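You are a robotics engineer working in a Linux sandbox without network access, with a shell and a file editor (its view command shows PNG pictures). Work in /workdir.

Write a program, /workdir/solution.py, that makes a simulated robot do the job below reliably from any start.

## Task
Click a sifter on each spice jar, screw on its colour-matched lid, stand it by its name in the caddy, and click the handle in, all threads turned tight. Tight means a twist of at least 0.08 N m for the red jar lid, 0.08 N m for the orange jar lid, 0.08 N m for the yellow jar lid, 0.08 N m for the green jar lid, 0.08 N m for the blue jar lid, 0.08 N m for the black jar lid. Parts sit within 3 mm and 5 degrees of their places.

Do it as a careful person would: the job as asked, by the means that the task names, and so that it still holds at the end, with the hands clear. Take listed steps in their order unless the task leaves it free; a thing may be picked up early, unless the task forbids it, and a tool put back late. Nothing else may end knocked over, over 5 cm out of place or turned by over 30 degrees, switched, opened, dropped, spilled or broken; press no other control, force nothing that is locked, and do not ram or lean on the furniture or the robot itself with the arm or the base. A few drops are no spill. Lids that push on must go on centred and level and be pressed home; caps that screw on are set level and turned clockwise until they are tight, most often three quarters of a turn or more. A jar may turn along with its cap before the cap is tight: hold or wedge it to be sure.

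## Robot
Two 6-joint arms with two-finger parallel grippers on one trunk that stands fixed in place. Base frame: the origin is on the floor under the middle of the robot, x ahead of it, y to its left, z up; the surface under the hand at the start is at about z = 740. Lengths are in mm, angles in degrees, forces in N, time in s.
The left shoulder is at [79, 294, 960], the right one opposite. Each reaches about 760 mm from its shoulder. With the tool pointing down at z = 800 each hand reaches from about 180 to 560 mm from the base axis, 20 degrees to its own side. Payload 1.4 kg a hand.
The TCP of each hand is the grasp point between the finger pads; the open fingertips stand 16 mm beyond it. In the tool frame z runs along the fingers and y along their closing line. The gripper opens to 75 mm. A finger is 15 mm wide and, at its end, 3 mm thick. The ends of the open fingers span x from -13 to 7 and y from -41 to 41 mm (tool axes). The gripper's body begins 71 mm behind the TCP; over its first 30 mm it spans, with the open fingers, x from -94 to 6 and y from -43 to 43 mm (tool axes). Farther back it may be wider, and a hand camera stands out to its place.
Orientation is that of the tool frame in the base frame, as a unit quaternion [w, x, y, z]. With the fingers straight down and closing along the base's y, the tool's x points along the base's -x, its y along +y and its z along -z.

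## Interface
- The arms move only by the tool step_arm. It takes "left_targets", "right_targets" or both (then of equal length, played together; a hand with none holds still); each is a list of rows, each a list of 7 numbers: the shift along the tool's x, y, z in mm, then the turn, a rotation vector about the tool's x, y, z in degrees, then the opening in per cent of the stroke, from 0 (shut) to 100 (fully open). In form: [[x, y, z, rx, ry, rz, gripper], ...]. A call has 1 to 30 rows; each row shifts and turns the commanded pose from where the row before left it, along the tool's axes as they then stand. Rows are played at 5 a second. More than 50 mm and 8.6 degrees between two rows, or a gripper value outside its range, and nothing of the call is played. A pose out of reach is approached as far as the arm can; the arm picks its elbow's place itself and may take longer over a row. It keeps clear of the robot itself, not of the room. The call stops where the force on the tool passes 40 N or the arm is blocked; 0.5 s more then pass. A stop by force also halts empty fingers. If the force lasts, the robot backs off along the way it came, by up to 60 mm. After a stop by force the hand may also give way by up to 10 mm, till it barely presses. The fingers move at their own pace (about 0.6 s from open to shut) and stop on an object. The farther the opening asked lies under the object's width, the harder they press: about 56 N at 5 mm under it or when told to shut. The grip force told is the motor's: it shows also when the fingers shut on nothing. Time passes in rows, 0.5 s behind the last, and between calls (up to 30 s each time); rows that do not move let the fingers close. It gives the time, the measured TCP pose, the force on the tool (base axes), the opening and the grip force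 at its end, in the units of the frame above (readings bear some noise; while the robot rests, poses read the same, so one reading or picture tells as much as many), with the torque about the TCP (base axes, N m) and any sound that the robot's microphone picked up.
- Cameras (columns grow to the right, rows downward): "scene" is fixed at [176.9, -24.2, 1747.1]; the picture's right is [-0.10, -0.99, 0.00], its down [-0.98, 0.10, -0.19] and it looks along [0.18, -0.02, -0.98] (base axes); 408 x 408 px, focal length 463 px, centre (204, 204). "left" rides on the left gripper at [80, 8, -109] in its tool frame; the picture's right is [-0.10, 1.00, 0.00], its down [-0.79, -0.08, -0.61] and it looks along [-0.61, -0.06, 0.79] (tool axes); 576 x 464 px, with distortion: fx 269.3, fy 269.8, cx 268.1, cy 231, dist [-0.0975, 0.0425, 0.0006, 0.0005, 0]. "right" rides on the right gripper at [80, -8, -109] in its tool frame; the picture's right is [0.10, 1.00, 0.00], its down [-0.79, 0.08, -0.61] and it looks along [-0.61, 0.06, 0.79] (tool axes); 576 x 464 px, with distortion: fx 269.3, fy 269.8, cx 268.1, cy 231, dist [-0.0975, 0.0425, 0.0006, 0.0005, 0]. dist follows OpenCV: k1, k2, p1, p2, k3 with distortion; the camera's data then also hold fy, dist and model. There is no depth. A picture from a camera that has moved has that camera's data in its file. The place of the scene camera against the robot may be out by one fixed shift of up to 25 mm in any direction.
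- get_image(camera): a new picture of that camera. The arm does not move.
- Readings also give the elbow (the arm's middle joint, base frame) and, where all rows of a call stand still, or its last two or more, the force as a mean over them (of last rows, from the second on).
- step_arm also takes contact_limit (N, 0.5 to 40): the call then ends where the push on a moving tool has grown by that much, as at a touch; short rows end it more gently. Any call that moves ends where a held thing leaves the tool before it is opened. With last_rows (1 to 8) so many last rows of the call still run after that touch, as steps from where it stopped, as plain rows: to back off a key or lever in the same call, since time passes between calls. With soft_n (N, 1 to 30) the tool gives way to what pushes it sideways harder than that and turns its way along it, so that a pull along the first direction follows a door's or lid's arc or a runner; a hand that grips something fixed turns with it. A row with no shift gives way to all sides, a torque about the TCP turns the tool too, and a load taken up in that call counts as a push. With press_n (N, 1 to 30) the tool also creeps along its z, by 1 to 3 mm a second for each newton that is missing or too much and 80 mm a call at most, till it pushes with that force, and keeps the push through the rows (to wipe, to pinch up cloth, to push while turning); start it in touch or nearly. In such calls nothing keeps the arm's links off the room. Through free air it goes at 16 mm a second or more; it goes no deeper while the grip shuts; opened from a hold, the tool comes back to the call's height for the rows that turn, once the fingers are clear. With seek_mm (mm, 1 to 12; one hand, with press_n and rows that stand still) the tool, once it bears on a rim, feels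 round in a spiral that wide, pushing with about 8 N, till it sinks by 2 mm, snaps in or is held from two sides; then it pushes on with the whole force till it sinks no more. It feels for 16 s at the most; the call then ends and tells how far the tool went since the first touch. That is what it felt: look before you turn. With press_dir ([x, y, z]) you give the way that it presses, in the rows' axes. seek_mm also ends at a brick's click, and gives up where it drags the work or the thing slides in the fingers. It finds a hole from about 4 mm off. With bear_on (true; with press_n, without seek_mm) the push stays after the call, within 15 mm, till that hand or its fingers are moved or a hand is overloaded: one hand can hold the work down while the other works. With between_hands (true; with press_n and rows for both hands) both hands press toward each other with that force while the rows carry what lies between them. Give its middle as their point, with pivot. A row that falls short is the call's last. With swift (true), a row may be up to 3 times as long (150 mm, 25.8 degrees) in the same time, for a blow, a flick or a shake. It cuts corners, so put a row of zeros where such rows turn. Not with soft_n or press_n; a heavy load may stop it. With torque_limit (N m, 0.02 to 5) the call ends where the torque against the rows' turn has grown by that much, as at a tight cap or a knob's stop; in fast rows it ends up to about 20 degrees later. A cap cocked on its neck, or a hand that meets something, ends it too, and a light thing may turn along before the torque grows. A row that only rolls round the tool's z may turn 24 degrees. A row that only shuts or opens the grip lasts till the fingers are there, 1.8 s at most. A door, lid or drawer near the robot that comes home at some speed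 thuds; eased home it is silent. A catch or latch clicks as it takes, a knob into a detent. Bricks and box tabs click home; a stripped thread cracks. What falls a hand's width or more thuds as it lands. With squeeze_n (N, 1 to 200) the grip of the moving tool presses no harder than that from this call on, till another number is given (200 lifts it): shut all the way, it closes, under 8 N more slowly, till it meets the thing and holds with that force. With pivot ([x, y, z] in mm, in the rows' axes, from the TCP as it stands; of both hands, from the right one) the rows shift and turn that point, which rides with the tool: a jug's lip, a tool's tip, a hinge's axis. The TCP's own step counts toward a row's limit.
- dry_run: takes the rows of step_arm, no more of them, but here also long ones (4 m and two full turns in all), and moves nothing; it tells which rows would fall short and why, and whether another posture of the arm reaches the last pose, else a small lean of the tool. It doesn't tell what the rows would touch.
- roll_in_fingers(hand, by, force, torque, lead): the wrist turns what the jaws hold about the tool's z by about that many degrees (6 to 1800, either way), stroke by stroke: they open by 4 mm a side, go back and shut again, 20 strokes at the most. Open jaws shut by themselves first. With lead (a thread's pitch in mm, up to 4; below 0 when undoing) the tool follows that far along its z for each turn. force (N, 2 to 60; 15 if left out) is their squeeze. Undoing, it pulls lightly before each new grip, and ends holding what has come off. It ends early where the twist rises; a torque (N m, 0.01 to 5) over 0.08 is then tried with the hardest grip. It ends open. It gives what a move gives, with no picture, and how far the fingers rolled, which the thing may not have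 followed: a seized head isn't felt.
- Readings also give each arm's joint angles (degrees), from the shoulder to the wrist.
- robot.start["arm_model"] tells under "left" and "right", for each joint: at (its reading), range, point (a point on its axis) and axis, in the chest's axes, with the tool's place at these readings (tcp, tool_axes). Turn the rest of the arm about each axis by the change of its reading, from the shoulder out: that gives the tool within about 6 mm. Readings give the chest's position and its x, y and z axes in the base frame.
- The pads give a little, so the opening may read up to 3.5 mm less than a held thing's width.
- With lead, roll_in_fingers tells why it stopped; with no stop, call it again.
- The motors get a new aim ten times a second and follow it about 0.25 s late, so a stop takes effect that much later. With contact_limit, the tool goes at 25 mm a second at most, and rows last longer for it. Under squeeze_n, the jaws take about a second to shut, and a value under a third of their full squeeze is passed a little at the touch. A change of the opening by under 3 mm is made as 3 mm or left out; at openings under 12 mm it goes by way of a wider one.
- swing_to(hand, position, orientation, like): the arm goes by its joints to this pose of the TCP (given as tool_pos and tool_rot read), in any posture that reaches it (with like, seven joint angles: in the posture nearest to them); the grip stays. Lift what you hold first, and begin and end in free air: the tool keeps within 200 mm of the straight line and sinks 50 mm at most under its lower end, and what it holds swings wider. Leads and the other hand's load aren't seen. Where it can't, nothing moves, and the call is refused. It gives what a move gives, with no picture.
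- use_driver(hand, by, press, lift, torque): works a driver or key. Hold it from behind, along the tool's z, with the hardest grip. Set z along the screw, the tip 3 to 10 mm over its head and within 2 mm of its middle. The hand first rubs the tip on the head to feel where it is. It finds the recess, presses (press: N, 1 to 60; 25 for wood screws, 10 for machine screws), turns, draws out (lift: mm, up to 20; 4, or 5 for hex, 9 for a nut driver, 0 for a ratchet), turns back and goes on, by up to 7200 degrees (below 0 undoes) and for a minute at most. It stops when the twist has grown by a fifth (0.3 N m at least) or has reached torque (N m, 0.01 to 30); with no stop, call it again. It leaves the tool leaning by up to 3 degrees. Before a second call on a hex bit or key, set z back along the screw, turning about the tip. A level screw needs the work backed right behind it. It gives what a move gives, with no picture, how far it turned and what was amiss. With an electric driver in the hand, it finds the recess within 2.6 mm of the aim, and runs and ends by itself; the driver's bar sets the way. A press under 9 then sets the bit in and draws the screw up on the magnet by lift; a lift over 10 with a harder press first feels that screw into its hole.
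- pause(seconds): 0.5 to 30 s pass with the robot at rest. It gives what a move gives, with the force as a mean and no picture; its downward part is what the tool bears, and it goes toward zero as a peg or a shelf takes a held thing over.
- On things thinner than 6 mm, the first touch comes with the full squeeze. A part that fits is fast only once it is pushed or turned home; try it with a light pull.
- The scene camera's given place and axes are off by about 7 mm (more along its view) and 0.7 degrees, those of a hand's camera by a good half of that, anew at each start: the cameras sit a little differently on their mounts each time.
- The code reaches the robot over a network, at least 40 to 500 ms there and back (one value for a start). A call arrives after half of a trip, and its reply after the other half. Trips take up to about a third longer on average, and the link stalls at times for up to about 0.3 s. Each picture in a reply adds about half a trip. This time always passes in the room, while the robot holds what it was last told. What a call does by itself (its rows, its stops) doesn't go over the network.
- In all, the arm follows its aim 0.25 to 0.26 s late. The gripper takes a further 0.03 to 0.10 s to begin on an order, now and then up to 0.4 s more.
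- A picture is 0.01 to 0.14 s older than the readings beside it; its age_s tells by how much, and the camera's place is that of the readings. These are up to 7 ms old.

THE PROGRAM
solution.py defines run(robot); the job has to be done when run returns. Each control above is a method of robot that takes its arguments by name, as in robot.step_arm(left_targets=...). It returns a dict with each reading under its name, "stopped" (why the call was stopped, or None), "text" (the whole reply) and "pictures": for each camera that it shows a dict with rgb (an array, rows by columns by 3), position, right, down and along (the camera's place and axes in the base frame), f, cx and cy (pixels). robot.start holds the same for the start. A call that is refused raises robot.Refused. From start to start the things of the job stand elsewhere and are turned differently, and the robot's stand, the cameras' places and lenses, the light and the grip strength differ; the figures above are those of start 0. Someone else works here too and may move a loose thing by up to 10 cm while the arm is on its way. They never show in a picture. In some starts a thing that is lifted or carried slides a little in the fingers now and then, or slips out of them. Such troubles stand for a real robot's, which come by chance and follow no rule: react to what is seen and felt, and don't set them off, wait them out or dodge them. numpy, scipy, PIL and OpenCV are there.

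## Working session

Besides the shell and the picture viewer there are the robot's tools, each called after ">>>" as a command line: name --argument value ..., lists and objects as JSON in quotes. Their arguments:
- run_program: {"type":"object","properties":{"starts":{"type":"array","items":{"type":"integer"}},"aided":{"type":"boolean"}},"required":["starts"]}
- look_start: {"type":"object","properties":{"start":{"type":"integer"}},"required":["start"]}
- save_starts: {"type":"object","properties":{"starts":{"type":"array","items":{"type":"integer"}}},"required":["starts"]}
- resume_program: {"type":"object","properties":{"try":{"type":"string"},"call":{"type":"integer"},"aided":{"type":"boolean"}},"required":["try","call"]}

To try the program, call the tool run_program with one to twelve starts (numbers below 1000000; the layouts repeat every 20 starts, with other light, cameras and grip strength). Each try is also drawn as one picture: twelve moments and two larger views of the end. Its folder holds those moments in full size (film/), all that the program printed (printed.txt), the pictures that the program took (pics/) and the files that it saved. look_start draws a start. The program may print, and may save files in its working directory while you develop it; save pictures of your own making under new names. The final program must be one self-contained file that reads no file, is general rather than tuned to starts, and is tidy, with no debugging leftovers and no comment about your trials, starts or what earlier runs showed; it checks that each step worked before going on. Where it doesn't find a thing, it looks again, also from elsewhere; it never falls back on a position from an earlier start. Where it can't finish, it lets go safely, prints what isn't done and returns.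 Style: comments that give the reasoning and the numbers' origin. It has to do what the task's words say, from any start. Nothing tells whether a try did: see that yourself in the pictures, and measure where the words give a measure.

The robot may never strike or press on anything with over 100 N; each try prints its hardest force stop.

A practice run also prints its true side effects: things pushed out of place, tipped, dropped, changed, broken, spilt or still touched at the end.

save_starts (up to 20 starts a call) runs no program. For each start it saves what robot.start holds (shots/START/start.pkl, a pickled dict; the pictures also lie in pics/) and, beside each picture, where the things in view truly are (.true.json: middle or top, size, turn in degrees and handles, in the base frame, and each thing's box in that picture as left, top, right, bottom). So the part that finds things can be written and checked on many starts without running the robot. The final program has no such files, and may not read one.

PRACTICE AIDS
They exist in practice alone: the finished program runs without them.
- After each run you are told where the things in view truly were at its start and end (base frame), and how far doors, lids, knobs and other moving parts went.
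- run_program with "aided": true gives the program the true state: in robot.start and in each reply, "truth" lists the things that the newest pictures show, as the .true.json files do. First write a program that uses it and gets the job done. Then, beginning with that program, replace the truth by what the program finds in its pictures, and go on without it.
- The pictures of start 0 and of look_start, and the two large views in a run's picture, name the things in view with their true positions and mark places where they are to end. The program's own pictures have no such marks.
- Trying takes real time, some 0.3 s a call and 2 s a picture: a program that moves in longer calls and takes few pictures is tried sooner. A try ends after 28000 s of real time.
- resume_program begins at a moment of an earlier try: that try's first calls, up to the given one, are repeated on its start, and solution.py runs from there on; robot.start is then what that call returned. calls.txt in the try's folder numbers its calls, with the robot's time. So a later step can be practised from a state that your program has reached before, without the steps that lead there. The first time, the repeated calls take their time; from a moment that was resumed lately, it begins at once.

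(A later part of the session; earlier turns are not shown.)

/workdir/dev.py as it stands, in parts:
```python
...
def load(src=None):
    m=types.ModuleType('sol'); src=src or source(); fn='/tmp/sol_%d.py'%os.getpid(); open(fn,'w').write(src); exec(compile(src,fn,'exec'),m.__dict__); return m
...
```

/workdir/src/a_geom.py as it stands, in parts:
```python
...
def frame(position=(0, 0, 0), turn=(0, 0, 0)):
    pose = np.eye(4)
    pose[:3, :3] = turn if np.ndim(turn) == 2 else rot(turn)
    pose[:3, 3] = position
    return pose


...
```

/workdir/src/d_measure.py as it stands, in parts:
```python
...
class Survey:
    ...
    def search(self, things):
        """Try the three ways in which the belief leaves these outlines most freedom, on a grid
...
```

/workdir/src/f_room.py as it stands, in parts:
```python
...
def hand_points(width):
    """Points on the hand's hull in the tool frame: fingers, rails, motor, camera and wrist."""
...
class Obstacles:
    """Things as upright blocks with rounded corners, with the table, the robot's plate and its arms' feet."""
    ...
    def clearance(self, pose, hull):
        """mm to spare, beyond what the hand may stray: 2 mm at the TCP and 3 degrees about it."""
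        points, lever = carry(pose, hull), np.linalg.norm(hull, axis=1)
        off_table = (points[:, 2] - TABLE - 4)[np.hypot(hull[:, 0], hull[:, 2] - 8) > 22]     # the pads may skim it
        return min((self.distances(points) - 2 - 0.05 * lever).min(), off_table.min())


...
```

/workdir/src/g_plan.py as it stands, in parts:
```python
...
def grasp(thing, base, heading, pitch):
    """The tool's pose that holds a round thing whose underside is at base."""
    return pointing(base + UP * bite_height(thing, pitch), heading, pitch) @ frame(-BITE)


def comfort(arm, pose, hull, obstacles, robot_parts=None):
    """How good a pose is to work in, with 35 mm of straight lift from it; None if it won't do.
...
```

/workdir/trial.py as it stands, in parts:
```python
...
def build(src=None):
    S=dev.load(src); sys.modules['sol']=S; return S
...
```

```bash
cd /workdir; sed -n 300,560p src/h_job.py; cat trial.py dev.py ed.py
```

```text
            thing.put(seat, LOOSE_IN_STAND, self.stand)
            self.let_go(arm)
            return
        pitch = attitude(self.aimed(arm, thing.at, 0))[1]
        here = {(arm, pitch): (0, 0)}
        place = self.halfway(thing, here, here)
        if place is None:
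            raise Setback(f"there is no room to set the {thing} down")
        self.set_down(arm, place, self.holds(thing, place, here)[arm, pitch][1])

    def carries(self, arm):
        return arm.held in self.things and arm.held.holder is arm

    def note_fall(self, thing):
        """Look for a fallen thing below the hand; the handle may have dropped back into its holes."""
        if thing is self.handle:
            holder = min(self.stand, self.caddy, key=lambda holder: apart(holder.at, thing.at))
            thing.put(frame(UP * (STAND_FLOOR if holder is self.stand else HANDLE_RESTS)), LOOSE_IN_STAND, holder)
        else:
            thing.stand(*thing.at[:2])
        self.missed.add(thing)

    def unclasp(self):
        """Open the hands that have lost their load, or that hold something fixed."""
        for arm in self.arms:
            if self.carries(arm):
                if arm.still_holds():
                    arm.take(arm.held, WEIGHT[arm.held.kind])
                    continue
                self.note_fall(arm.held)
            if arm.held or arm.opening == 0:
                self.let_go(arm)


# --------------------------------------------------------------------------
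# The job
# --------------------------------------------------------------------------

# Places (for the left arm; mirrored for the right), heading, pitch and lean from which a hand's camera
# looks the table over. They differ in every joint, which tells the joints' errors apart.
LOOKOUTS = (((310, 100, 955), -5, 5, 0), ((420, 110, 955), 5, 22, -10), ((330, 280, 940), 15, 10, 10),
            ((320, 30, 935), -70, 10, -12), ((340, 60, 935), 35, 15, 0))
# Places whose surroundings together cover what the hands can reach.
DISTRICTS = np.array([(280, 0), (300, -250), (330, -480), (560, -400), (600, -130), (600, 200), (300, 280)], float)
MOST_STEPS, MOST_SETBACKS = 120, 30     # the job takes some 30 steps


class Job(Hands):
    def __init__(self, robot):
        super().__init__(robot)
        self.searches = 0

    def get_bearings(self):
        survey = self.overview()
        for arm in self.arms:
            side = SIDE[arm.hand]
            for (x, y, z), heading, pitch, lean in LOOKOUTS:
                self.travel(arm, pointing([x, y * side, z], heading * side, pitch, lean * side))
                self.look(arm)
        if not self.known:
            raise Setback("nothing of the job is to be seen")
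        survey.view.pose = self.scene_camera(self.belief.mean)
        self.map_table(survey.view)

    def comb_table(self):
        """Look everywhere for what hasn't been found, each time from another side."""
        self.searches += 1
        self.overview()
        for place in DISTRICTS:
            views = list(self.viewpoints(place))
            if views and len(self.known) < len(self.things):
                arm, pose = views[self.searches % len(views)]
                self.travel(arm, pose)
                self.look(arm)

    def find_missed(self):
        """Look for what isn't in its place: from above, then from close by and from several sides."""
        if self.missed:
            self.overview()
        for thing in [t for t in self.things if t in self.missed]:
            for arm, pose in self.viewpoints(thing.at) if thing in self.missed else ():
                if thing in self.missed:
                    self.travel(arm, pose)
                    self.look(arm)
            if thing in self.missed:
                print(f"The {thing} can't be found.")
                self.missed.discard(thing)
                # The handle is tall: keep clear of where it may still be.
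                thing.put(thing.pose() if thing is self.handle else None, np.zeros(6))

    def keen(self, arm):
        """Changing arms takes time."""
        return 0.0 if arm.parked else 0.6

    def nearest_foot(self, point):
        return min(apart(point, arm.chain.foot) for arm in self.arms)

    def jars_at_hand(self):
        return [thing for thing in self.loose() if thing.kind == "jar"]

    def relays(self, thing, here, there):
        """No one grip serves at both ends: set the thing down in between."""
        place = self.halfway(thing, here, there)
        if place is not None:
            yield lambda: self.shift(thing, place, here)

    def bench_steps(self):
        """Lids are turned with the hand upright, which only reaches 46 cm: bring the jars within that."""
        for jar in sorted(self.jars_at_hand(), key=lambda jar: self.nearest_foot(jar.at)):
            if not jar.fast and not self.turnable(jar):
                here = self.holds(jar, jar.at)
                place = self.bench(jar, here)
                if place is not None:
                    yield lambda: self.shift(jar, place, here)

    def sifter_steps(self):
        sifters = [thing for thing in self.loose() if thing.kind == "sifter"]
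        jars = [jar for jar in self.jars_at_hand() if not jar.top]
        if not (sifters and jars):
            return
        heres = {sifter: self.holds(sifter, sifter.at) for sifter in sifters}
        theres = {jar: self.holds(sifters[0], jar.at + UP * SIFTER_RESTS, onto=jar) for jar in jars}
        ways = {sifter: [(shared(heres[sifter], theres[jar]), jar) for jar in jars
                         if shared(heres[sifter], theres[jar])] for sifter in sifters}
        # The sifter with the fewest jars open to it chooses first.
        for sifter in sorted(sifters, key=lambda s: (not ways[s], len(ways[s]), self.nearest_foot(s.at))):
            if ways[sifter]:
                way, jar = max(ways[sifter], key=lambda option: option[0][0] + self.keen(option[0][1]))
                yield lambda: self.click_sifter(sifter, jar, *way[1:])
            else:
                yield from self.relays(sifter, heres[sifter], max(theres.values(), key=len))

    def lid_steps(self):
        options = []
        for jar in [jar for jar in self.jars_at_hand() if jar.top and not jar.fast]:
            lid, spans = self.lid_of(jar), {arm: self.turning_range(arm, jar, jar.at) for arm in self.arms}
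            there = {(arm, 0): ((span[1] - span[0]) / 100, span) for arm, span in spans.items() if span}
            if jar.top == "lid" and there:
                arm = max(there, key=lambda grip: there[grip][0])[0]
                yield lambda: self.tighten(jar, arm, spans[arm])
            elif lid in self.loose():
                here = self.holds(lid, lid.at)
                way = shared(here, there)
                rank = way[0] / 10 + self.keen(way[1]) if way else max([self.keen(a) for a, _ in here] + [0])
                options.append((rank, lid, jar, way, here, there))
        for _, lid, jar, way, here, there in sorted(options, key=lambda option: -option[0]):
            if way:
                yield lambda: self.put_lid_on(jar, way[1], *way[3:])
            else:
                yield from self.relays(lid, here, there)

    def well_steps(self, jars):
        """Far wells first: reaching for them, the hand's camera passes low over the near ones."""
        for jar in sorted(jars, key=lambda jar: -self.nearest_foot(self.well(jar)) - self.well(jar)[0] / 2):
            here, there = self.holds(jar, jar.at), self.holds(jar, self.well(jar))
            way = shared(here, there)
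            if way:
                yield lambda: self.stand_in_well(jar, *way[1:])
            else:
                yield from self.relays(jar, here, there)

    def handle_steps(self):
        handle = self.handle
        if (handle in self.known and handle.holder and not handle.fast
                and all(jar.holder is self.caddy for jar in self.jars)):
            options = [(merit, arm, grip, seat) for arm in self.arms for merit, grip, seat in self.handle_grasps(arm)]
            if options:
                yield lambda: self.fit_handle(*max(options, key=lambda option: option[0])[1:])

    def clearing_steps(self, needs):
        """Where the hand can't get to one of these things at its place, move away what is in its way."""
        for thing, base in needs:
            for other in [] if self.holds(thing, base) else self.loose():
                if other is thing or apart(other.at, base) > 200:
                    continue
                with self.supposing(other, NOWHERE):
                    grips = foremost(self.holds(thing, base))
                here = self.holds(other, other.at)

                def judge(place):
                    leg = shared(here, self.holds(other, place, foremost(here)))
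                    with self.supposing(other, place):
                        if leg and self.holds(thing, base, grips):
                            return leg[0] + 3 * (other.kind == "jar" and self.turnable(other))

                if grips and here:
                    place = self.best_spot(other, 15, lambda places: -distances(places, other.at) / 300, judge)
                    if place is not None:
                        yield lambda: self.shift(other, place, here)

    def steps(self):
        """All that can be done next, in the task's order. Only what can't be done at all is passed over."""
        def where(things):
            return [(thing, thing.at) for thing in things if thing in self.loose()]

        if not self.bare.any():
            yield self.get_bearings
        if len(self.known) < len(self.things) and self.searches < 3:
            yield self.comb_table
        yield from self.bench_steps()
        yield from self.sifter_steps()
        yield from self.clearing_steps(where(self.sifters))
        yield from self.lid_steps()
        yield from self.clearing_steps(where(self.lids + [jar for jar in self.jars if not jar.fast]))
        if self.caddy in self.known:
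            capped = [jar for jar in self.jars_at_hand() if jar.fast]
            yield from self.well_steps(capped)
            yield from self.clearing_steps(where(capped) + [(jar, self.well(jar)) for jar in capped])
            yield from self.handle_steps()
        if not all(arm.parked for arm in self.arms):
            yield self.overview     # the hands end clear of the work, and all is checked once more

    def next_step(self):
        self.sort_colours()
        return next(self.steps(), None)

    def work(self):
        setbacks = 0
        for count in itertools.count():
            try:
                self.attempt = None
                self.unclasp()
                self.find_missed()
                for arm in self.arms:
                    if arm.held:
                        self.put_back(arm)
                if count >= MOST_STEPS or setbacks >= MOST_SETBACKS:
                    for arm in self.arms:
                        self.park(arm)
                    break
                step = self.next_step()
                if step is None:
                    break
                step()
            except (Setback, self.robot.Refused) as setback:
                print(f"Setback: {setback}.")
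                setbacks += 1
                self.failed += [self.attempt] if self.attempt else []
                if setbacks > MOST_SETBACKS + 3:
                    break
        self.report()

    def report(self):
        undone = []
        for jar in self.jars:
            lacks = [words for words, done in (("sifter", jar.top), ("tight lid", jar.fast),
                                               ("place in the caddy", jar.holder is self.caddy)) if not done]
            undone += [f"the {jar} lacks its {', '.join(lacks)}"] if lacks else []
        undone += [] if self.handle.fast else ["the handle isn't clicked in"]
        undone += [f"the {arm.hand} hand still holds the {arm.held}" for arm in self.arms if arm.held]
        print("Not done: " + "; ".join(undone) + "." if undone else "The job is done.")


def run(robot):
    Job(robot).work()
"""dev wrapper: logs, annotated pictures, state snapshots"""
import sys; sys.path.insert(0,'/workdir')
import dev, os, pickle, time, traceback, numpy as np, cv2
COL={'paprika':'red','cayenne':'orange','curry':'yellow','thyme':'green','garlic':'blue','pepper':'black'}
def build(src=None):
    S=dev.load(src); sys.modules['sol']=S; return S
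class Stop(BaseException): pass
def instrument(S,R,out,pics=True,snap=True):
    def log(*a): print('[%d|%.0f]'%(R.n,R.clock),*a,file=out,flush=True)
    said=set()
    def pr(*a):
        log('PRINT',*a)
        if a not in said and (len(said)<8 or 'Setback' not in a[0]): print(*a); said.add(a)
    S.print=pr
    S.log=log; depth=[0]
    def fmt(x):
        if isinstance(x,S.Arm): return x.hand[0].upper()
        if isinstance(x,(float,np.floating)): return '%.1f'%x
        if isinstance(x,np.ndarray): return str(np.round(x[:3,3] if x.ndim==2 else x,1))
        if isinstance(x,(tuple,list)): return '('+','.join(map(fmt,x))+')'
        return '' if callable(x) or isinstance(x,dict) else str(x)
    def wrap(cls,name,after=None,before=True):
        if not hasattr(cls,name): return
        f=getattr(cls,name)
        def g(s,*a,**k):
            if before: log(name,*map(fmt,a))
            r=f(s,*a,**k)
            if after: after(s,r,*a)
            return r
        setattr(cls,name,g)
    for n in 'pick set_down shift insert press_home click_sifter put_lid_on turn_lid tighten stand_in_well fit_handle put_back comb_table overview'.split(): wrap(S.Job,n)
    wrap(S.Job,'clasp',lambda s,r,a,t,*_:log('  clasped w=%.1f'%a.width,'local',fmt(t.local())),False)
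    def settled(a,r,goal,point,*_): log('  settled',fmt(a.miss(goal,point)),'rot',fmt(S.twist(goal,a.pose())[3:]))
    wrap(S.Arm,'settle',settled,False)
    def bore(a,r,poses,forces,point,*_): log('  bear F=%.0f'%forces[-1],'miss',fmt(a.miss(poses[-1],point)),'z=%.1f'%(S.carry(a.pose(),point)[2]-740),'hd=%.0f'%S.attitude(a.pose())[0],'ft',fmt(a.force),'tq=%.3f'%a.twist,'w=%.1f'%a.width,a.reply.get('heard') or '')
    wrap(S.Arm,'bear',bore,False)
    study=S.Room.study
    def st(s,survey):
        before={t:t.at.copy() for t in s.known}; held={a:(a.held,a.held.local()) for a in s.arms if a.held}; ap={a:a.pose() for a in s.arms}
        t0=time.process_time(); r=study(s,survey); R.k+=1
        a=next((a for a in s.arms if a.mount[0] in survey.camera_index),None)
        sup=[v for t,v in survey.support.items() if survey.visible[t]>.5]
        msg='  pic %d %s n=%d sup=%.2f'%(R.k,a.hand if a else 'scene',len(sup),np.median(sup) if sup else 0)
        if a: msg+=' dhand '+fmt(S.twist(ap[a],a.pose())[:3])
        for a,(h,l) in held.items(): msg+=' held %.2f d%s'%(survey.support.get(h,0),fmt(S.twist(l,h.local())))
        mv=['%s%s'%(t,fmt(t.at-before[t])) for t in s.known if t in before and t.holder is None and np.linalg.norm(t.at-before[t])>4]
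        if mv and R.k>4: msg+=' MOVED '+';'.join(mv)
        new=[str(t) for t in s.known if t not in before]
        if new: msg+=' new %d'%len(new)
        if s.missed: msg+=' MISSED '+','.join(map(str,s.missed))
        log(msg,'cpu %.1f'%(time.process_time()-t0))
        if pics: os.makedirs('ann',exist_ok=True); cv2.imwrite('ann/%03d.jpg'%R.k,dev.draw(S,survey),[cv2.IMWRITE_JPEG_QUALITY,85])
        return r
    S.Room.study=st
    sc=S.Room.sort_colours
    def sort(s):
        b=[t.colour for t in s.jars+s.all_lids]; sc(s)
        if b!=[t.colour for t in s.jars+s.all_lids]: log('RECOLOURED',[(c,str(t),dict(t.votes)) for c,t in zip(b,s.jars+s.all_lids) if c!=t.colour])
    S.Room.sort_colours=sort
    ns=S.Job.next_step
    def nx(s):
        if snap:
            os.makedirs('state',exist_ok=True); rs=[(o,o.robot) for o in [s,*s.arms]]
            for o,_ in rs: o.robot=None
            pickle.dump(s,open('state/%d.pkl'%R.n,'wb'))
            for o,r in rs: o.robot=r
        t0=time.process_time(); r=ns(s); log('--- next (plan %.1fs)'%(time.process_time()-t0)); return r
    S.Job.next_step=nx
    return log
def run(robot,mode=None):
    open('src.py','w').write(dev.source())
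    S=build(); R=dev.Recorder(robot); log=instrument(S,R,open('log.txt','w'))
    try:
        if mode: mode(S,R,int(os.getcwd().split('start')[-1].split('_')[0]))
        else: S.run(R)
    except Stop: log('STOP')
    except Exception: log(traceback.format_exc()); print(traceback.format_exc()[-400:])
    log('END')
def restore(S,R,run,n):
    j=pickle.load(open(f'/workdir/runs/{run}/state/{n}.pkl','rb'))
    for o in [j,*j.arms]: o.robot=R
    return j
"""development helpers: build, record, replay, draw"""
import glob, pickle, json, os, sys, time, types
import numpy as np, cv2
np.set_printoptions(precision=2,suppress=True,linewidth=200)
def source(): return ''.join(open(f).read() for f in sorted(glob.glob('/workdir/src/*.py')))
def load(src=None):
    m=types.ModuleType('sol'); src=src or source(); fn='/tmp/sol_%d.py'%os.getpid(); open(fn,'w').write(src); exec(compile(src,fn,'exec'),m.__dict__); return m
def strip(r):
    r=dict(r); r['pictures']={c:{k:v for k,v in p.items() if k!='rgb'} for c,p in r.get('pictures',{}).items()}; return r
class Recorder:
    def __init__(s,robot):
        s._r=robot; s.Refused=robot.Refused; s.start=robot.start; s.n=0; s.k=0; s.clock=0; s.f=open('calls.pkl','wb'); pickle.dump(('start',{},strip(robot.start)),s.f); s.truth=robot.start.get('truth')
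    def __getattr__(s,name):
        def call(**kw):
            s.n+=1
            try: r=getattr(s._r,name)(**kw)
            except s.Refused as e:
                pickle.dump((name,kw,{'refused':str(e)}),s.f); s.f.flush(); raise
            pickle.dump((name,kw,strip(r)),s.f); s.f.flush(); s.truth=r.get('truth') or s.truth; s.clock=r.get('clock',s.clock); return r
        return call
def calls(run):
    out=[]; f=open(f'/workdir/runs/{run}/calls.pkl','rb')
    while True:
        try: out.append(pickle.load(f))
        except EOFError: return out
def pic_files(run):
    fs=sorted(glob.glob(f'/workdir/runs/{run}/pics/*.png'),key=lambda f:int(os.path.basename(f).split('_')[0])); return [f for f in fs if not os.path.basename(f).startswith('000_')]
def with_rgb(run,k,r):
    r=dict(r); r['pictures']={c:dict(p,rgb=cv2.imread(f'/workdir/runs/{run}/pics/000_{c}.png' if k<0 else pic_files(run)[k])[:,:,::-1].copy()) for c,p in r['pictures'].items()}; return r
class End(BaseException): pass
class Replay:
    class Refused(Exception): pass
    def __init__(s,run,stop=10**9):
        s.run=run; s.c=calls(run); s.n=0; s.stop=stop; s.kk=-1; s.k=0; s.clock=0; s.start=with_rgb(run,-1,s.c[0][2]); s.truth=s.start.get('truth')
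    def __getattr__(s,name):
        def call(**kw):
            s.n+=1
            if s.n>=min(len(s.c),s.stop) or s.c[s.n][0]!=name: raise End(s.n)
            r=s.c[s.n][2]
            if 'refused' in r: raise s.Refused(r['refused'])
            s.truth=r.get('truth') or s.truth
            s.kk+=name=='get_image'; s.clock=r.get('clock',s.clock)
            return with_rgb(s.run,s.kk,r)
        return call
def draw(S,survey,k=2):
    v=survey.view; im=v.rgb[:,:,::-1].copy(); cs,_=cv2.findContours(v.hidden,cv2.RETR_LIST,cv2.CHAIN_APPROX_SIMPLE); cv2.drawContours(im,cs,-1,(255,0,255),1)
    im=cv2.resize(im,None,fx=k,fy=k,interpolation=cv2.INTER_CUBIC)
    for t in [S.Trace(v,th,survey.things) for th in survey.things if th.rough is not None]:
        if len(t)<12: continue
        o,ok=t.edges(v,2); px=v.project(t.points())
        for p,g in zip(px,ok&(abs(o)<.9)): cv2.circle(im,tuple(int(x) for x in ((p+.5)*k-.5)*16),int(8*k),(0,255,0) if g else (0,0,255),-1,cv2.LINE_AA,4)
        cv2.putText(im,'%.2f'%survey.support.get(t.thing,0),tuple(int(x) for x in px.mean(0)*k),0,.2*k,(255,0,0),1,cv2.LINE_AA)
    return im
def sheet(ims,cols,path='/workdir/v/a.png'):
    h=max(i.shape[0] for i in ims); w=max(i.shape[1] for i in ims)
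    ims=[np.pad(i,((0,h-i.shape[0]),(0,w-i.shape[1]),(0,0))) for i in ims]
    while len(ims)%cols: ims.append(np.zeros_like(ims[0]))
    cv2.imwrite(path,np.vstack([np.hstack(ims[i:i+cols]) for i in range(0,len(ims),cols)]))
def sub(f,a,b,n=1):
    f='/workdir/src/'+[x for x in __import__('os').listdir('/workdir/src') if x.startswith(f)][0]
    s=open(f).read(); assert a in s,(f,a); assert n!=1 or s.count(a)==1,(f,a,'not unique'); open(f,'w').write(s.replace(a,b))
def between(f,a,b,new):
    """replace from the start of a up to (not including) b; b=None: to the end"""
    f='/workdir/src/'+[x for x in __import__('os').listdir('/workdir/src') if x.startswith(f)][0]
    s=open(f).read(); assert s.count(a)==1,(f,a); i=s.index(a); j=len(s) if b is None else s.index(b,i+1); open(f,'w').write(s[:i]+new+s[j:])
```

```bash
cd /workdir; ls runs | tail -30; cat > t23.py <<'E'
import glob,re,collections,numpy as np
d=collections.defaultdict(list)
for f in sorted(glob.glob('runs/02[01]_*/log.txt')):
    kind=None
    for l in open(f):
        m=re.search(r'\] pick \w (.*?) -?\d',l)
        if m: kind=m.group(1).split()[-1]
        if '] fit_handle' in l: kind='handle'
        m=re.search(r'held (\d\.\d+)',l)
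        if m: d[kind].append(float(m.group(1)))
for k,v in d.items(): print(k,len(v),np.percentile(v,[1,3,5,10,25,50,75,90]))
E
python t23.py; grep -n "Setback" runs/021_start78/log.txt | head -40
```

```text
016_start3
016_start6
016_start8
017_start13
020_start60
020_start61
020_start62
020_start63
020_start64
020_start65
020_start66
020_start67
020_start68
020_start69
020_start70
020_start71
021_start72
021_start73
021_start74
021_start75
021_start76
021_start77
021_start78
021_start79
021_start80
021_start81
021_start82
021_start83
022_start77
023_start77
jar 749 [0.     0.1388 0.264  0.5    0.81   0.9    0.95   0.97  ]
sifter 366 [0.4095 0.48   0.63   0.74   0.81   0.92   0.96   1.    ]
lid 507 [0.5906 0.7918 0.84   0.87   0.93   0.97   1.     1.    ]
handle 293 [0.07  0.08  0.106 0.12  0.18  0.53  0.63  0.748]
488:[708|1369] PRINT Setback: the caddy isn't to be seen in its place.
493:[713|1387] PRINT Setback: the left arm didn't get to where it was sent.
496:[714|1388] PRINT Setback: the left arm didn't get to where it was sent.
499:[715|1389] PRINT Setback: the left arm didn't get to where it was sent.
502:[716|1390] PRINT Setback: the left arm didn't get to where it was sent.
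505:[717|1392] PRINT Setback: the left arm didn't get to where it was sent.
508:[718|1393] PRINT Setback: the left arm didn't get to where it was sent.
511:[719|1394] PRINT Setback: the left arm didn't get to where it was sent.
514:[720|1395] PRINT Setback: the left arm didn't get to where it was sent.
517:[721|1397] PRINT Setback: the left arm didn't get to where it was sent.
520:[722|1398] PRINT Setback: the left arm didn't get to where it was sent.
523:[723|1399] PRINT Setback: the left arm didn't get to where it was sent.
526:[724|1400] PRINT Setback: the left arm didn't get to where it was sent.
537:[741|1428] PRINT Setback: the handle isn't to be seen in its place.
565:[808|1544] PRINT Setback: the handle keeps landing on the rim of the caddy.
575:[822|1568] PRINT Setback: no clear way for the left arm.
579:[825|1579] PRINT Setback: the handle isn't to be seen in its place.
```

```bash
cd /workdir; cat sh.py; for s in 73 75 77; do grep -n "scene" runs/021_start$s/log.txt | head -12; echo; done; ls runs/021_start75; cat runs/021_start75/printed.txt | tail -20
```

```text
"""sh.py run:pic[:x0,y0,x1,y1] ... -> v/a.png (annotated pictures; coordinates in the 2x image)"""
from dev import *
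ims=[]; cols=2; sc=1
for a in sys.argv[1:]:
    if a[0]=='c': cols=int(a[1:]); continue
    if a[0]=='s': sc=float(a[1:]); continue
    p=a.split(':'); run=p[0] if '_' in p[0] else glob.glob(f'runs/{p[0]}_*')[0][5:]
    for k in p[1].split(','):
        raw=k[0]=='r'; k=int(k.lstrip('r'))
        im=cv2.resize(cv2.imread(pic_files(run)[k-1]),None,fx=2,fy=2,interpolation=cv2.INTER_CUBIC) if raw else cv2.imread(f'runs/{run}/ann/{k:03d}.jpg')
        if len(p)>2: x0,y0,x1,y1=map(int,p[2].split(',')); im=im[y0:y1,x0:x1]
        im=cv2.resize(im,None,fx=sc,fy=sc,interpolation=cv2.INTER_AREA if sc<1 else cv2.INTER_CUBIC)
        ims.append(cv2.putText(im.copy(),f'{run} {k}',(5,16),0,.5,(0,0,255),1))
sheet(ims,cols)
3:[3|8]   pic 1 scene n=20 sup=0.95 new 21 cpu 3.9
43:[63|136]   pic 21 scene n=21 sup=0.93 cpu 0.5
50:[67|150]   pic 23 scene n=21 sup=0.95 MOVED red jar[-94.9  -7.2  -0. ] cpu 0.8
428:[603|1186]   pic 123 scene n=9 sup=0.82 MISSED blue jar cpu 0.4
436:[611|1205]   pic 127 scene n=8 sup=0.84 cpu 0.5
447:[629|1252]   pic 135 scene n=8 sup=0.81 cpu 0.4
458:[649|1304]   pic 143 scene n=8 sup=0.83 cpu 0.4
533:[771|1537]   pic 176 scene n=8 sup=0.74 cpu 0.4

3:[3|7]   pic 1 scene n=20 sup=0.95 new 21 cpu 4.2
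23:[35|76]   pic 13 scene n=21 sup=0.95 MOVED caddy[ 3.6 -6.3 -0. ];stand[ 4.1 -6.5 -0. ];green jar[ 3.1 -6.7  0. ];blue jar[ 2.8 -6.1 -0. ];black jar[ 3.  -6.5  0. ];red jar[204.5 109.5   0. ];orange jar[ 2.6 -5.9 -0. ];yellow jar[ 3.1 -5.8  0. ];green lid[ 4. -6.  0.];blue lid[ 4.  -6.2 -0. ];black lid[ 4.3 -5.6 -0. ];red lid[ 4.3 -6.  -0. ];orange lid[ 4.3 -6.2  0. ];yellow lid[ 4.  -5.5  0. ];sifter[ 3.8 -5.6  0. ];sifter[ 3.6 -5.7  0. ];sifter[ 3.5 -5.4  0. ];sifter[ 3.2 -5.4  0. ];sifter[ 3.3 -5.7  0. ];sifter[ 3.  -5.6  0. ] cpu 0.7
35:[50|107]   pic 18 scene n=21 sup=0.95 cpu 0.4
61:[86|181]   pic 27 scene n=20 sup=0.97 cpu 0.4
93:[127|252]   pic 38 scene n=18 sup=0.94 cpu 0.4
179:[248|482]   pic 64 scene n=15 sup=0.91 cpu 0.2
267:[373|732]   pic 83 scene n=13 sup=0.85 MISSED orange lid cpu 0.4
275:[382|756]   pic 87 scene n=12 sup=0.88 cpu 0.3
284:[400|800]   pic 95 scene n=12 sup=0.87 cpu 0.3
288:[401|800]   pic 96 scene n=12 sup=0.88 cpu 0.3
297:[421|851]   pic 104 scene n=12 sup=0.87 cpu 0.3
301:[422|851]   pic 105 scene n=12 sup=0.87 cpu 0.3

3:[3|8]   pic 1 scene n=20 sup=0.95 new 21 cpu 4.4
44:[64|164]   pic 22 scene n=20 sup=0.94 held 0.00 d[-0. -0. -0.  0. -0. -0.] MISSED green jar cpu 0.7
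57:[80|203]   pic 29 scene n=20 sup=0.94 cpu 0.6
68:[98|256]   pic 37 scene n=20 sup=0.93 cpu 0.6
79:[118|316]   pic 45 scene n=20 sup=0.95 cpu 0.6
147:[236|565]   pic 74 scene n=17 sup=0.92 MOVED sifter[-20.6 -72.1  -0. ] cpu 0.4
478:[734|1675]   pic 167 scene n=9 sup=0.87 cpu 0.3

ann
calls.pkl
calls.txt
film
film.png
log.txt
pics
printed.txt
solution.py
src.py
state
Setback: the right arm stopped in row 7 (right hand): the held thing left the tool.
Setback: the left arm stopped in row 7 (left hand): the held thing left the tool.
The orange lid can't be found.
Setback: the red jar is gone from its place, and may be in the way.
Not done: the green jar lacks its place in the caddy; the blue jar lacks its place in the caddy; the black jar lacks its place in the caddy; the red jar lacks its sifter, tight lid, place in the caddy; the orange jar lacks its tight lid, place in the caddy; the yellow jar lacks its place in the caddy; the handle isn't clicked in.
```

```bash
cd /workdir; python sh.py c3 s0.75 021_start73:r135 021_start75:r18 021_start77:r29; cp v/a.png v/b.png; sed -n 478,494p runs/021_start78/log.txt | cut -c1-200; sed -n 524,582p runs/021_start78/log.txt | cut -c1-180
```

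```text
[691|1331]   settled [-0.3 -2.3 -0.3] rot [-0.2  0.6 -0.5]
[693|1336]   bear F=8 miss [-0.1 -0.2  1.5] z=9.4 hd=55 ft [ 0.8 -0.7  7.7] tq=-0.040 w=44.4 
[696|1339]   pic 148 right n=5 sup=0.89 dhand [-0.6  0.  -1.2] cpu 0.1
[696|1339] --- next (plan 0.4s)
[696|1339] fit_handle L [  3.1   1.1 142.8] [0. 0. 7.]
[700|1354]   pic 149 left n=3 sup=0.81 dhand [-1.5  0.9 -1. ] cpu 0.2
[703|1360]   settled [0.9 1.1 2.5] rot [-0.  -0.2 -0.1]
[705|1362]   clasped w=16.8 local [ 34.6 -21.2 139.6]
[706|1365] insert L  caddy 30.0 9.0
[708|1369]   pic 150 left n=5 sup=0.21 dhand [-0.  0.  0.] held 0.57 d[ 0.   0.9  0.1 -0.4 -0.1  0.1] cpu 0.3
[708|1369] PRINT Setback: the caddy isn't to be seen in its place.
[708|1369] overview
[711|1377]   pic 151 scene n=8 sup=0.91 held 0.67 d[ 1.5 -0.1 -0.   0.1  0.5  0. ] cpu 0.2
[711|1377] put_back L
[711|1377] insert L  stand 22.0 4.0
[713|1387] PRINT Setback: the left arm didn't get to where it was sent.
[713|1387] put_back L
[723|1399] put_back L
[723|1399] insert L  stand 22.0 4.0
[724|1400] PRINT Setback: the left arm didn't get to where it was sent.
[724|1400] put_back L
[724|1400] insert L  stand 22.0 4.0
[726|1402]   pic 152 left n=4 sup=0.77 dhand [-0.5  1.1 -1.6] held 0.67 d[ 0.4 -1.  -0.   0.4 -0.  -0.1] cpu 0.2
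[728|1404]   pic 153 left n=3 sup=0.78 dhand [-0.9 -1.2 -0.9] held 0.70 d[ 1.4 -0.2  0.   0.   0.3 -0. ] cpu 0.2
[730|1406]   pic 154 left n=3 sup=0.78 dhand [-1.7 -0.2 -1.1] held 0.63 d[ 1.1 -0.3 -0.3  0.1  0.3 -0. ] cpu 0.2
[734|1411]   settled [-1.4  0.6 -4. ] rot [0.4 0.2 0.1]
[736|1416]   bear F=8 miss [2.7 0.9 0.4] z=4.4 hd=-106 ft [-1.5 -0.7  5.9] tq=0.030 w=16.8 
[738|1418] --- next (plan 0.5s)
[738|1418] fit_handle L [ -1.3   1.6 143.3] [0. 0. 7.]
[741|1428]   pic 155 left n=2 sup=0.44 dhand [0.1 0.3 0.1] cpu 0.1
[741|1428] PRINT Setback: the handle isn't to be seen in its place.
[741|1428] overview
[743|1433]   pic 156 scene n=8 sup=0.93 cpu 0.2
[743|1433] --- next (plan 0.6s)
[743|1433] fit_handle L [  0.1   5.3 141.5] [0. 0. 7.]
[746|1442]   pic 157 left n=2 sup=0.69 dhand [ 0.8 -0.   0.8] cpu 0.1
[747|1444]   settled [0.5 0.7 0.7] rot [ 0.1 -0.2  0.5]
[749|1446]   clasped w=17.0 local [-12.7 -89.9 107.6]
[750|1449] insert L  caddy 30.0 9.0
[752|1453]   pic 158 left n=7 sup=0.81 dhand [ 0.3 -1.2  0.9] held 0.85 d[ 1.7 -3.6 -0.5  1.9 -0.   0.1] cpu 0.2
[754|1456]   pic 159 left n=6 sup=0.83 dhand [1.  0.  0.8] held 0.78 d[-1.3  1.   1.1 -0.6 -0.7 -0.1] cpu 0.2
[756|1458]   pic 160 left n=7 sup=0.83 dhand [ 0.7 -0.1  0.5] held 0.75 d[-0.3  0.2  0.5 -0.1 -0.  -0. ] cpu 0.2
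[760|1463]   settled [ 0.4 -0.8  2.1] rot [-0.5  0.   0.3]
[763|1469]   pic 161 left n=7 sup=0.82 dhand [-0.4 -0.2 -1.1] held 0.51 d[-1.2 -1.1 -0.5  0.7 -0.6  0. ] cpu 0.2
[767|1475]   settled [-0.1 -0.7 -0.2] rot [ 0.2  0.9 -0.7]
[770|1480]   pic 162 left n=6 sup=0.87 dhand [-0.2  0.2 -0.9] held 0.21 d[-0.  0.  0. -0. -0. -0.] cpu 0.2
[771|1480]   pic 163 left n=6 sup=0.89 dhand [-0.  -0.  -0.1] held 0.77 d[  2.8 -14.1 -14.5   7.9   0.2   1.2] cpu 0.2
[775|1489]   settled [-1.4  1.1 -2.3] rot [-0.1  0.6  0.3]
[778|1494]   pic 164 left n=6 sup=0.90 dhand [-0.6 -0.5 -0.8] held 0.76 d[ 0.9 -1.9 -2.1  1.1  0.3  0.2] cpu 0.2
[782|1501]   settled [-0.4  2.4 -0.7] rot [0.3 0.7 0.3]
[785|1506]   pic 165 left n=6 sup=0.90 dhand [ 0.   0.6 -0.8] held 0.52 d[-0.1 -2.6 -4.1  1.8 -0.4  0.2] cpu 0.2
[787|1510]   settled [-0.2 -0.2 -0.2] rot [-0.3  1.4 -0.1]
[790|1515]   pic 166 left n=6 sup=0.89 dhand [-0.1  0.1 -0.6] held 0.65 d[ 1.8 -3.3 -5.5  2.5  0.6  0.5] cpu 0.2
[794|1521]   settled [-0.4  0.4 -0.9] rot [-0.1  1.3  0.1]
[797|1527]   pic 167 left n=7 sup=0.86 dhand [-0.   0.2 -0.4] held 0.80 d[ 2.6 -4.8 -5.5  3.4  1.3  0.7] cpu 0.2
[801|1533]   settled [-1.6  1.5 -1.2] rot [-0.2  1.1  0.3]
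[804|1538]   pic 168 left n=7 sup=0.91 dhand [-0.1  0.1 -0.5] held 0.71 d[ 1.2 -2.  -3.3  1.5  0.7  0.3] cpu 0.2
[808|1544]   settled [-1.6  2.5 -1.6] rot [0.1 1.1 0.3]
[808|1544] PRINT Setback: the handle keeps landing on the rim of the caddy.
[808|1544] put_back L
[808|1544] insert L  stand 22.0 4.0
[810|1548]   pic 169 left n=4 sup=0.82 dhand [ 0.1 -0.8  0.3] held 0.83 d[ 1.3 -1.7 -2.5  1.4  0.9  0.3] cpu 0.2
[812|1552]   pic 170 left n=2 sup=0.70 dhand [ 0.1 -1.4  0.6] held 0.87 d[ 0.4 -0.6 -0.7  0.5  0.3  0.1] cpu 0.1
[814|1554]   pic 171 left n=2 sup=0.79 dhand [ 0.5 -0.1  1.2] held 0.83 d[ 0.1 -0.  -0.   0.   0.  -0. ] cpu 0.1
[818|1560]   settled [-0.3  0.5  0.2] rot [-0.   0.2  0.4]
[820|1565]   bear F=8 miss [-0.8  0.4 -3.8] z=0.1 hd=-99 ft [0.1 0.7 8.6] tq=0.010 w=17.0 
[822|1568] --- next (plan 0.5s)
[822|1568] fit_handle L [  4.5   3.1 141.4] [0. 0. 7.]
[822|1568] PRINT Setback: no clear way for the left arm.
[822|1568] --- next (plan 0.5s)
[822|1568] fit_handle L [ -1.3   1.6 143.3] [0. 0. 7.]
[825|1579]   pic 172 left n=2 sup=0.50 dhand [0. 0. 0.] MOVED stand[-17.1   0.4   0.1] cpu 0.3
[825|1579] PRINT Setback: the handle isn't to be seen in its place.
[825|1579] overview
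[827|1584]   pic 173 scene n=8 sup=0.91 MOVED stand[ 1.6  3.8 -0. ] MISSED handle cpu 0.2
[829|1588]   pic 174 left n=5 sup=0.91 dhand [-0.4 -0.5  0.2] MISSED handle cpu 0.2
```

View /workdir/v/b.png

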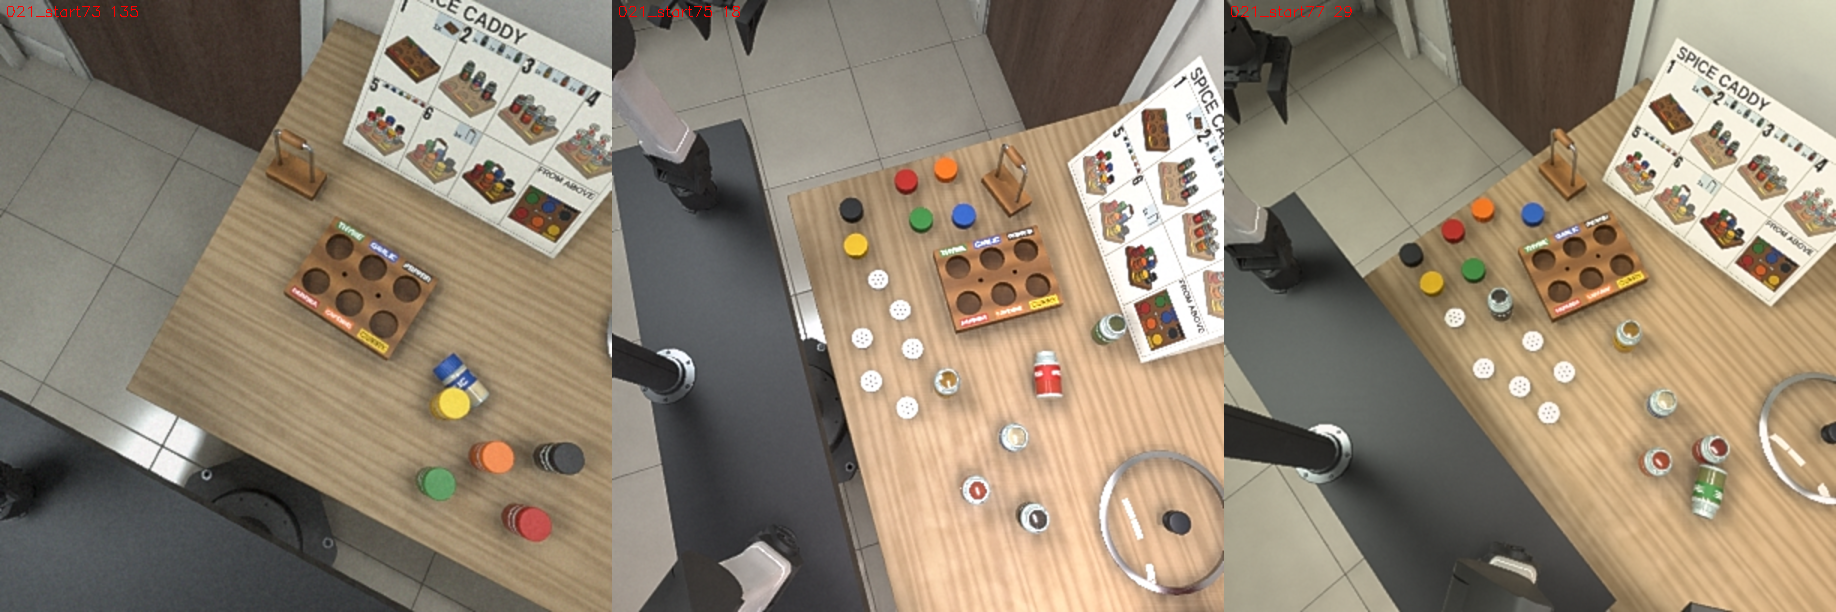

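```bash
cd /workdir; cat > t24.py <<'E'
from dev import *
import trial, itertools
S=trial.build()
import glob
f=sorted(glob.glob('runs/021_start75/state/*.pkl'),key=lambda f:int(f.split('/')[-1][:-4]))[1]
j=pickle.load(open(f,'rb'))
LY=S.frame([-40,0,22.5],[0,90,0])
jar=j.jars[0]; obs=S.Obstacles([],8); hull=S.hand_points(46+15)
def opts(x,y,yaw,ps):
    base=S.frame([x,y,740],[0,0,yaw])@LY; out=[]
    for arm in j.arms:
        for p in ps:
            for r in (0,-12,12,-24,24):
                pose=base@S.grasp(jar,np.zeros(3),r+(180 if p<0 else 0),p)
                if S.comfort(arm,pose,hull,obs) is not None: out.append((arm.hand[0],p,r))
    return out
for ps in ((45,50,55,-45,-50,-55),(45,50,55,60,-45,-50,-55,-60,-65,-70),(45,55,70,90,110,130,-45,-55,-70,-90,-110,-130)):
  print(ps)
  for x in (260,330,400,470,540,610):
    print(x,' '.join('%3d'%(100*np.mean([bool(opts(x,y,yaw,ps)) for yaw in range(0,360,20)])) for y in (-400,-300,-200,-100,0,100,200)))
for p in (40,45,50,55,60,-40,-45,-50,-55,-60,-65,-70):
    pose=S.frame([400,0,740])@LY@S.grasp(jar,np.zeros(3),(180 if p<0 else 0),p)
    print(p,'lying %.0f'%obs.clearance(pose,hull),'standing %.0f'%obs.clearance(S.grasp(jar,np.array([400,0,740.]),0,p),hull))
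P=[]
for s in range(20):
    for t in json.load(open(glob.glob(f'shots/{s}/pics/*scene.true.json')[0])):
        pass
    break
print(open(glob.glob(f'shots/0/pics/*scene.true.json')[0]).read()[:300])
E
OMP_NUM_THREADS=1 python t24.py
```

```text
(45, 50, 55, -45, -50, -55)
260  77  61  61  61  61  61  61
330  88  83  83  77  77  77  83
400  77  83  83  88  83  83  83
470  66  72  72  77  72  77  72
540  55  61  55  72  72  72  55
610  55  55  55  55  61  55  55
(45, 50, 55, 60, -45, -50, -55, -60, -65, -70)
260  83  72  72  72  72  72  72
330  94  94 100 100  94  94 100
400  88  94  88  88  94  88  94
470  77  83  77  83  83  83  77
540  66  72  66  72  72  72  66
610  61  61  61  61  66  61  55
(45, 55, 70, 90, 110, 130, -45, -55, -70, -90, -110, -130)
260 100 100 100 100 100 100 100
330 100 100 100 100 100 100 100
400 100 100 100 100 100 100 100
470 100 100 100 100 100 100 100
540 100 100 100 100 100 100 100
610 100 100 100 100 100 100 100
40 lying -10 standing 49
45 lying -1 standing 46
50 lying 8 standing 37
55 lying 14 standing 24
60 lying 17 standing 11
-40 lying 12 standing 34
-45 lying 25 standing 24
-50 lying 36 standing 15
-55 lying 38 standing 6
-60 lying 39 standing -3
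-65 lying 38 standing -12
-70 lying 37 standing -20
{"time_s": 0.0, "things": [{"name": "spice caddy", "centre": [507.0, -5.0, 755.0], "size": [204.0, 160.0, 30.0], "yaw": 75.0, "tilt": 0, "foot_top_z": [740.0, 770.0], "box": [121, 101, 226, 184]}, {"name": "paprika jar", "centre": [531.0, -250.0, 780.0], "size": [45.0, 45.0, 80.0], "yaw": -115.0, "t
```

```bash
cd /workdir; python sh.py c3 s0.55 021_start78:159,160,161,163,165,167
```

```text
(no output)
```

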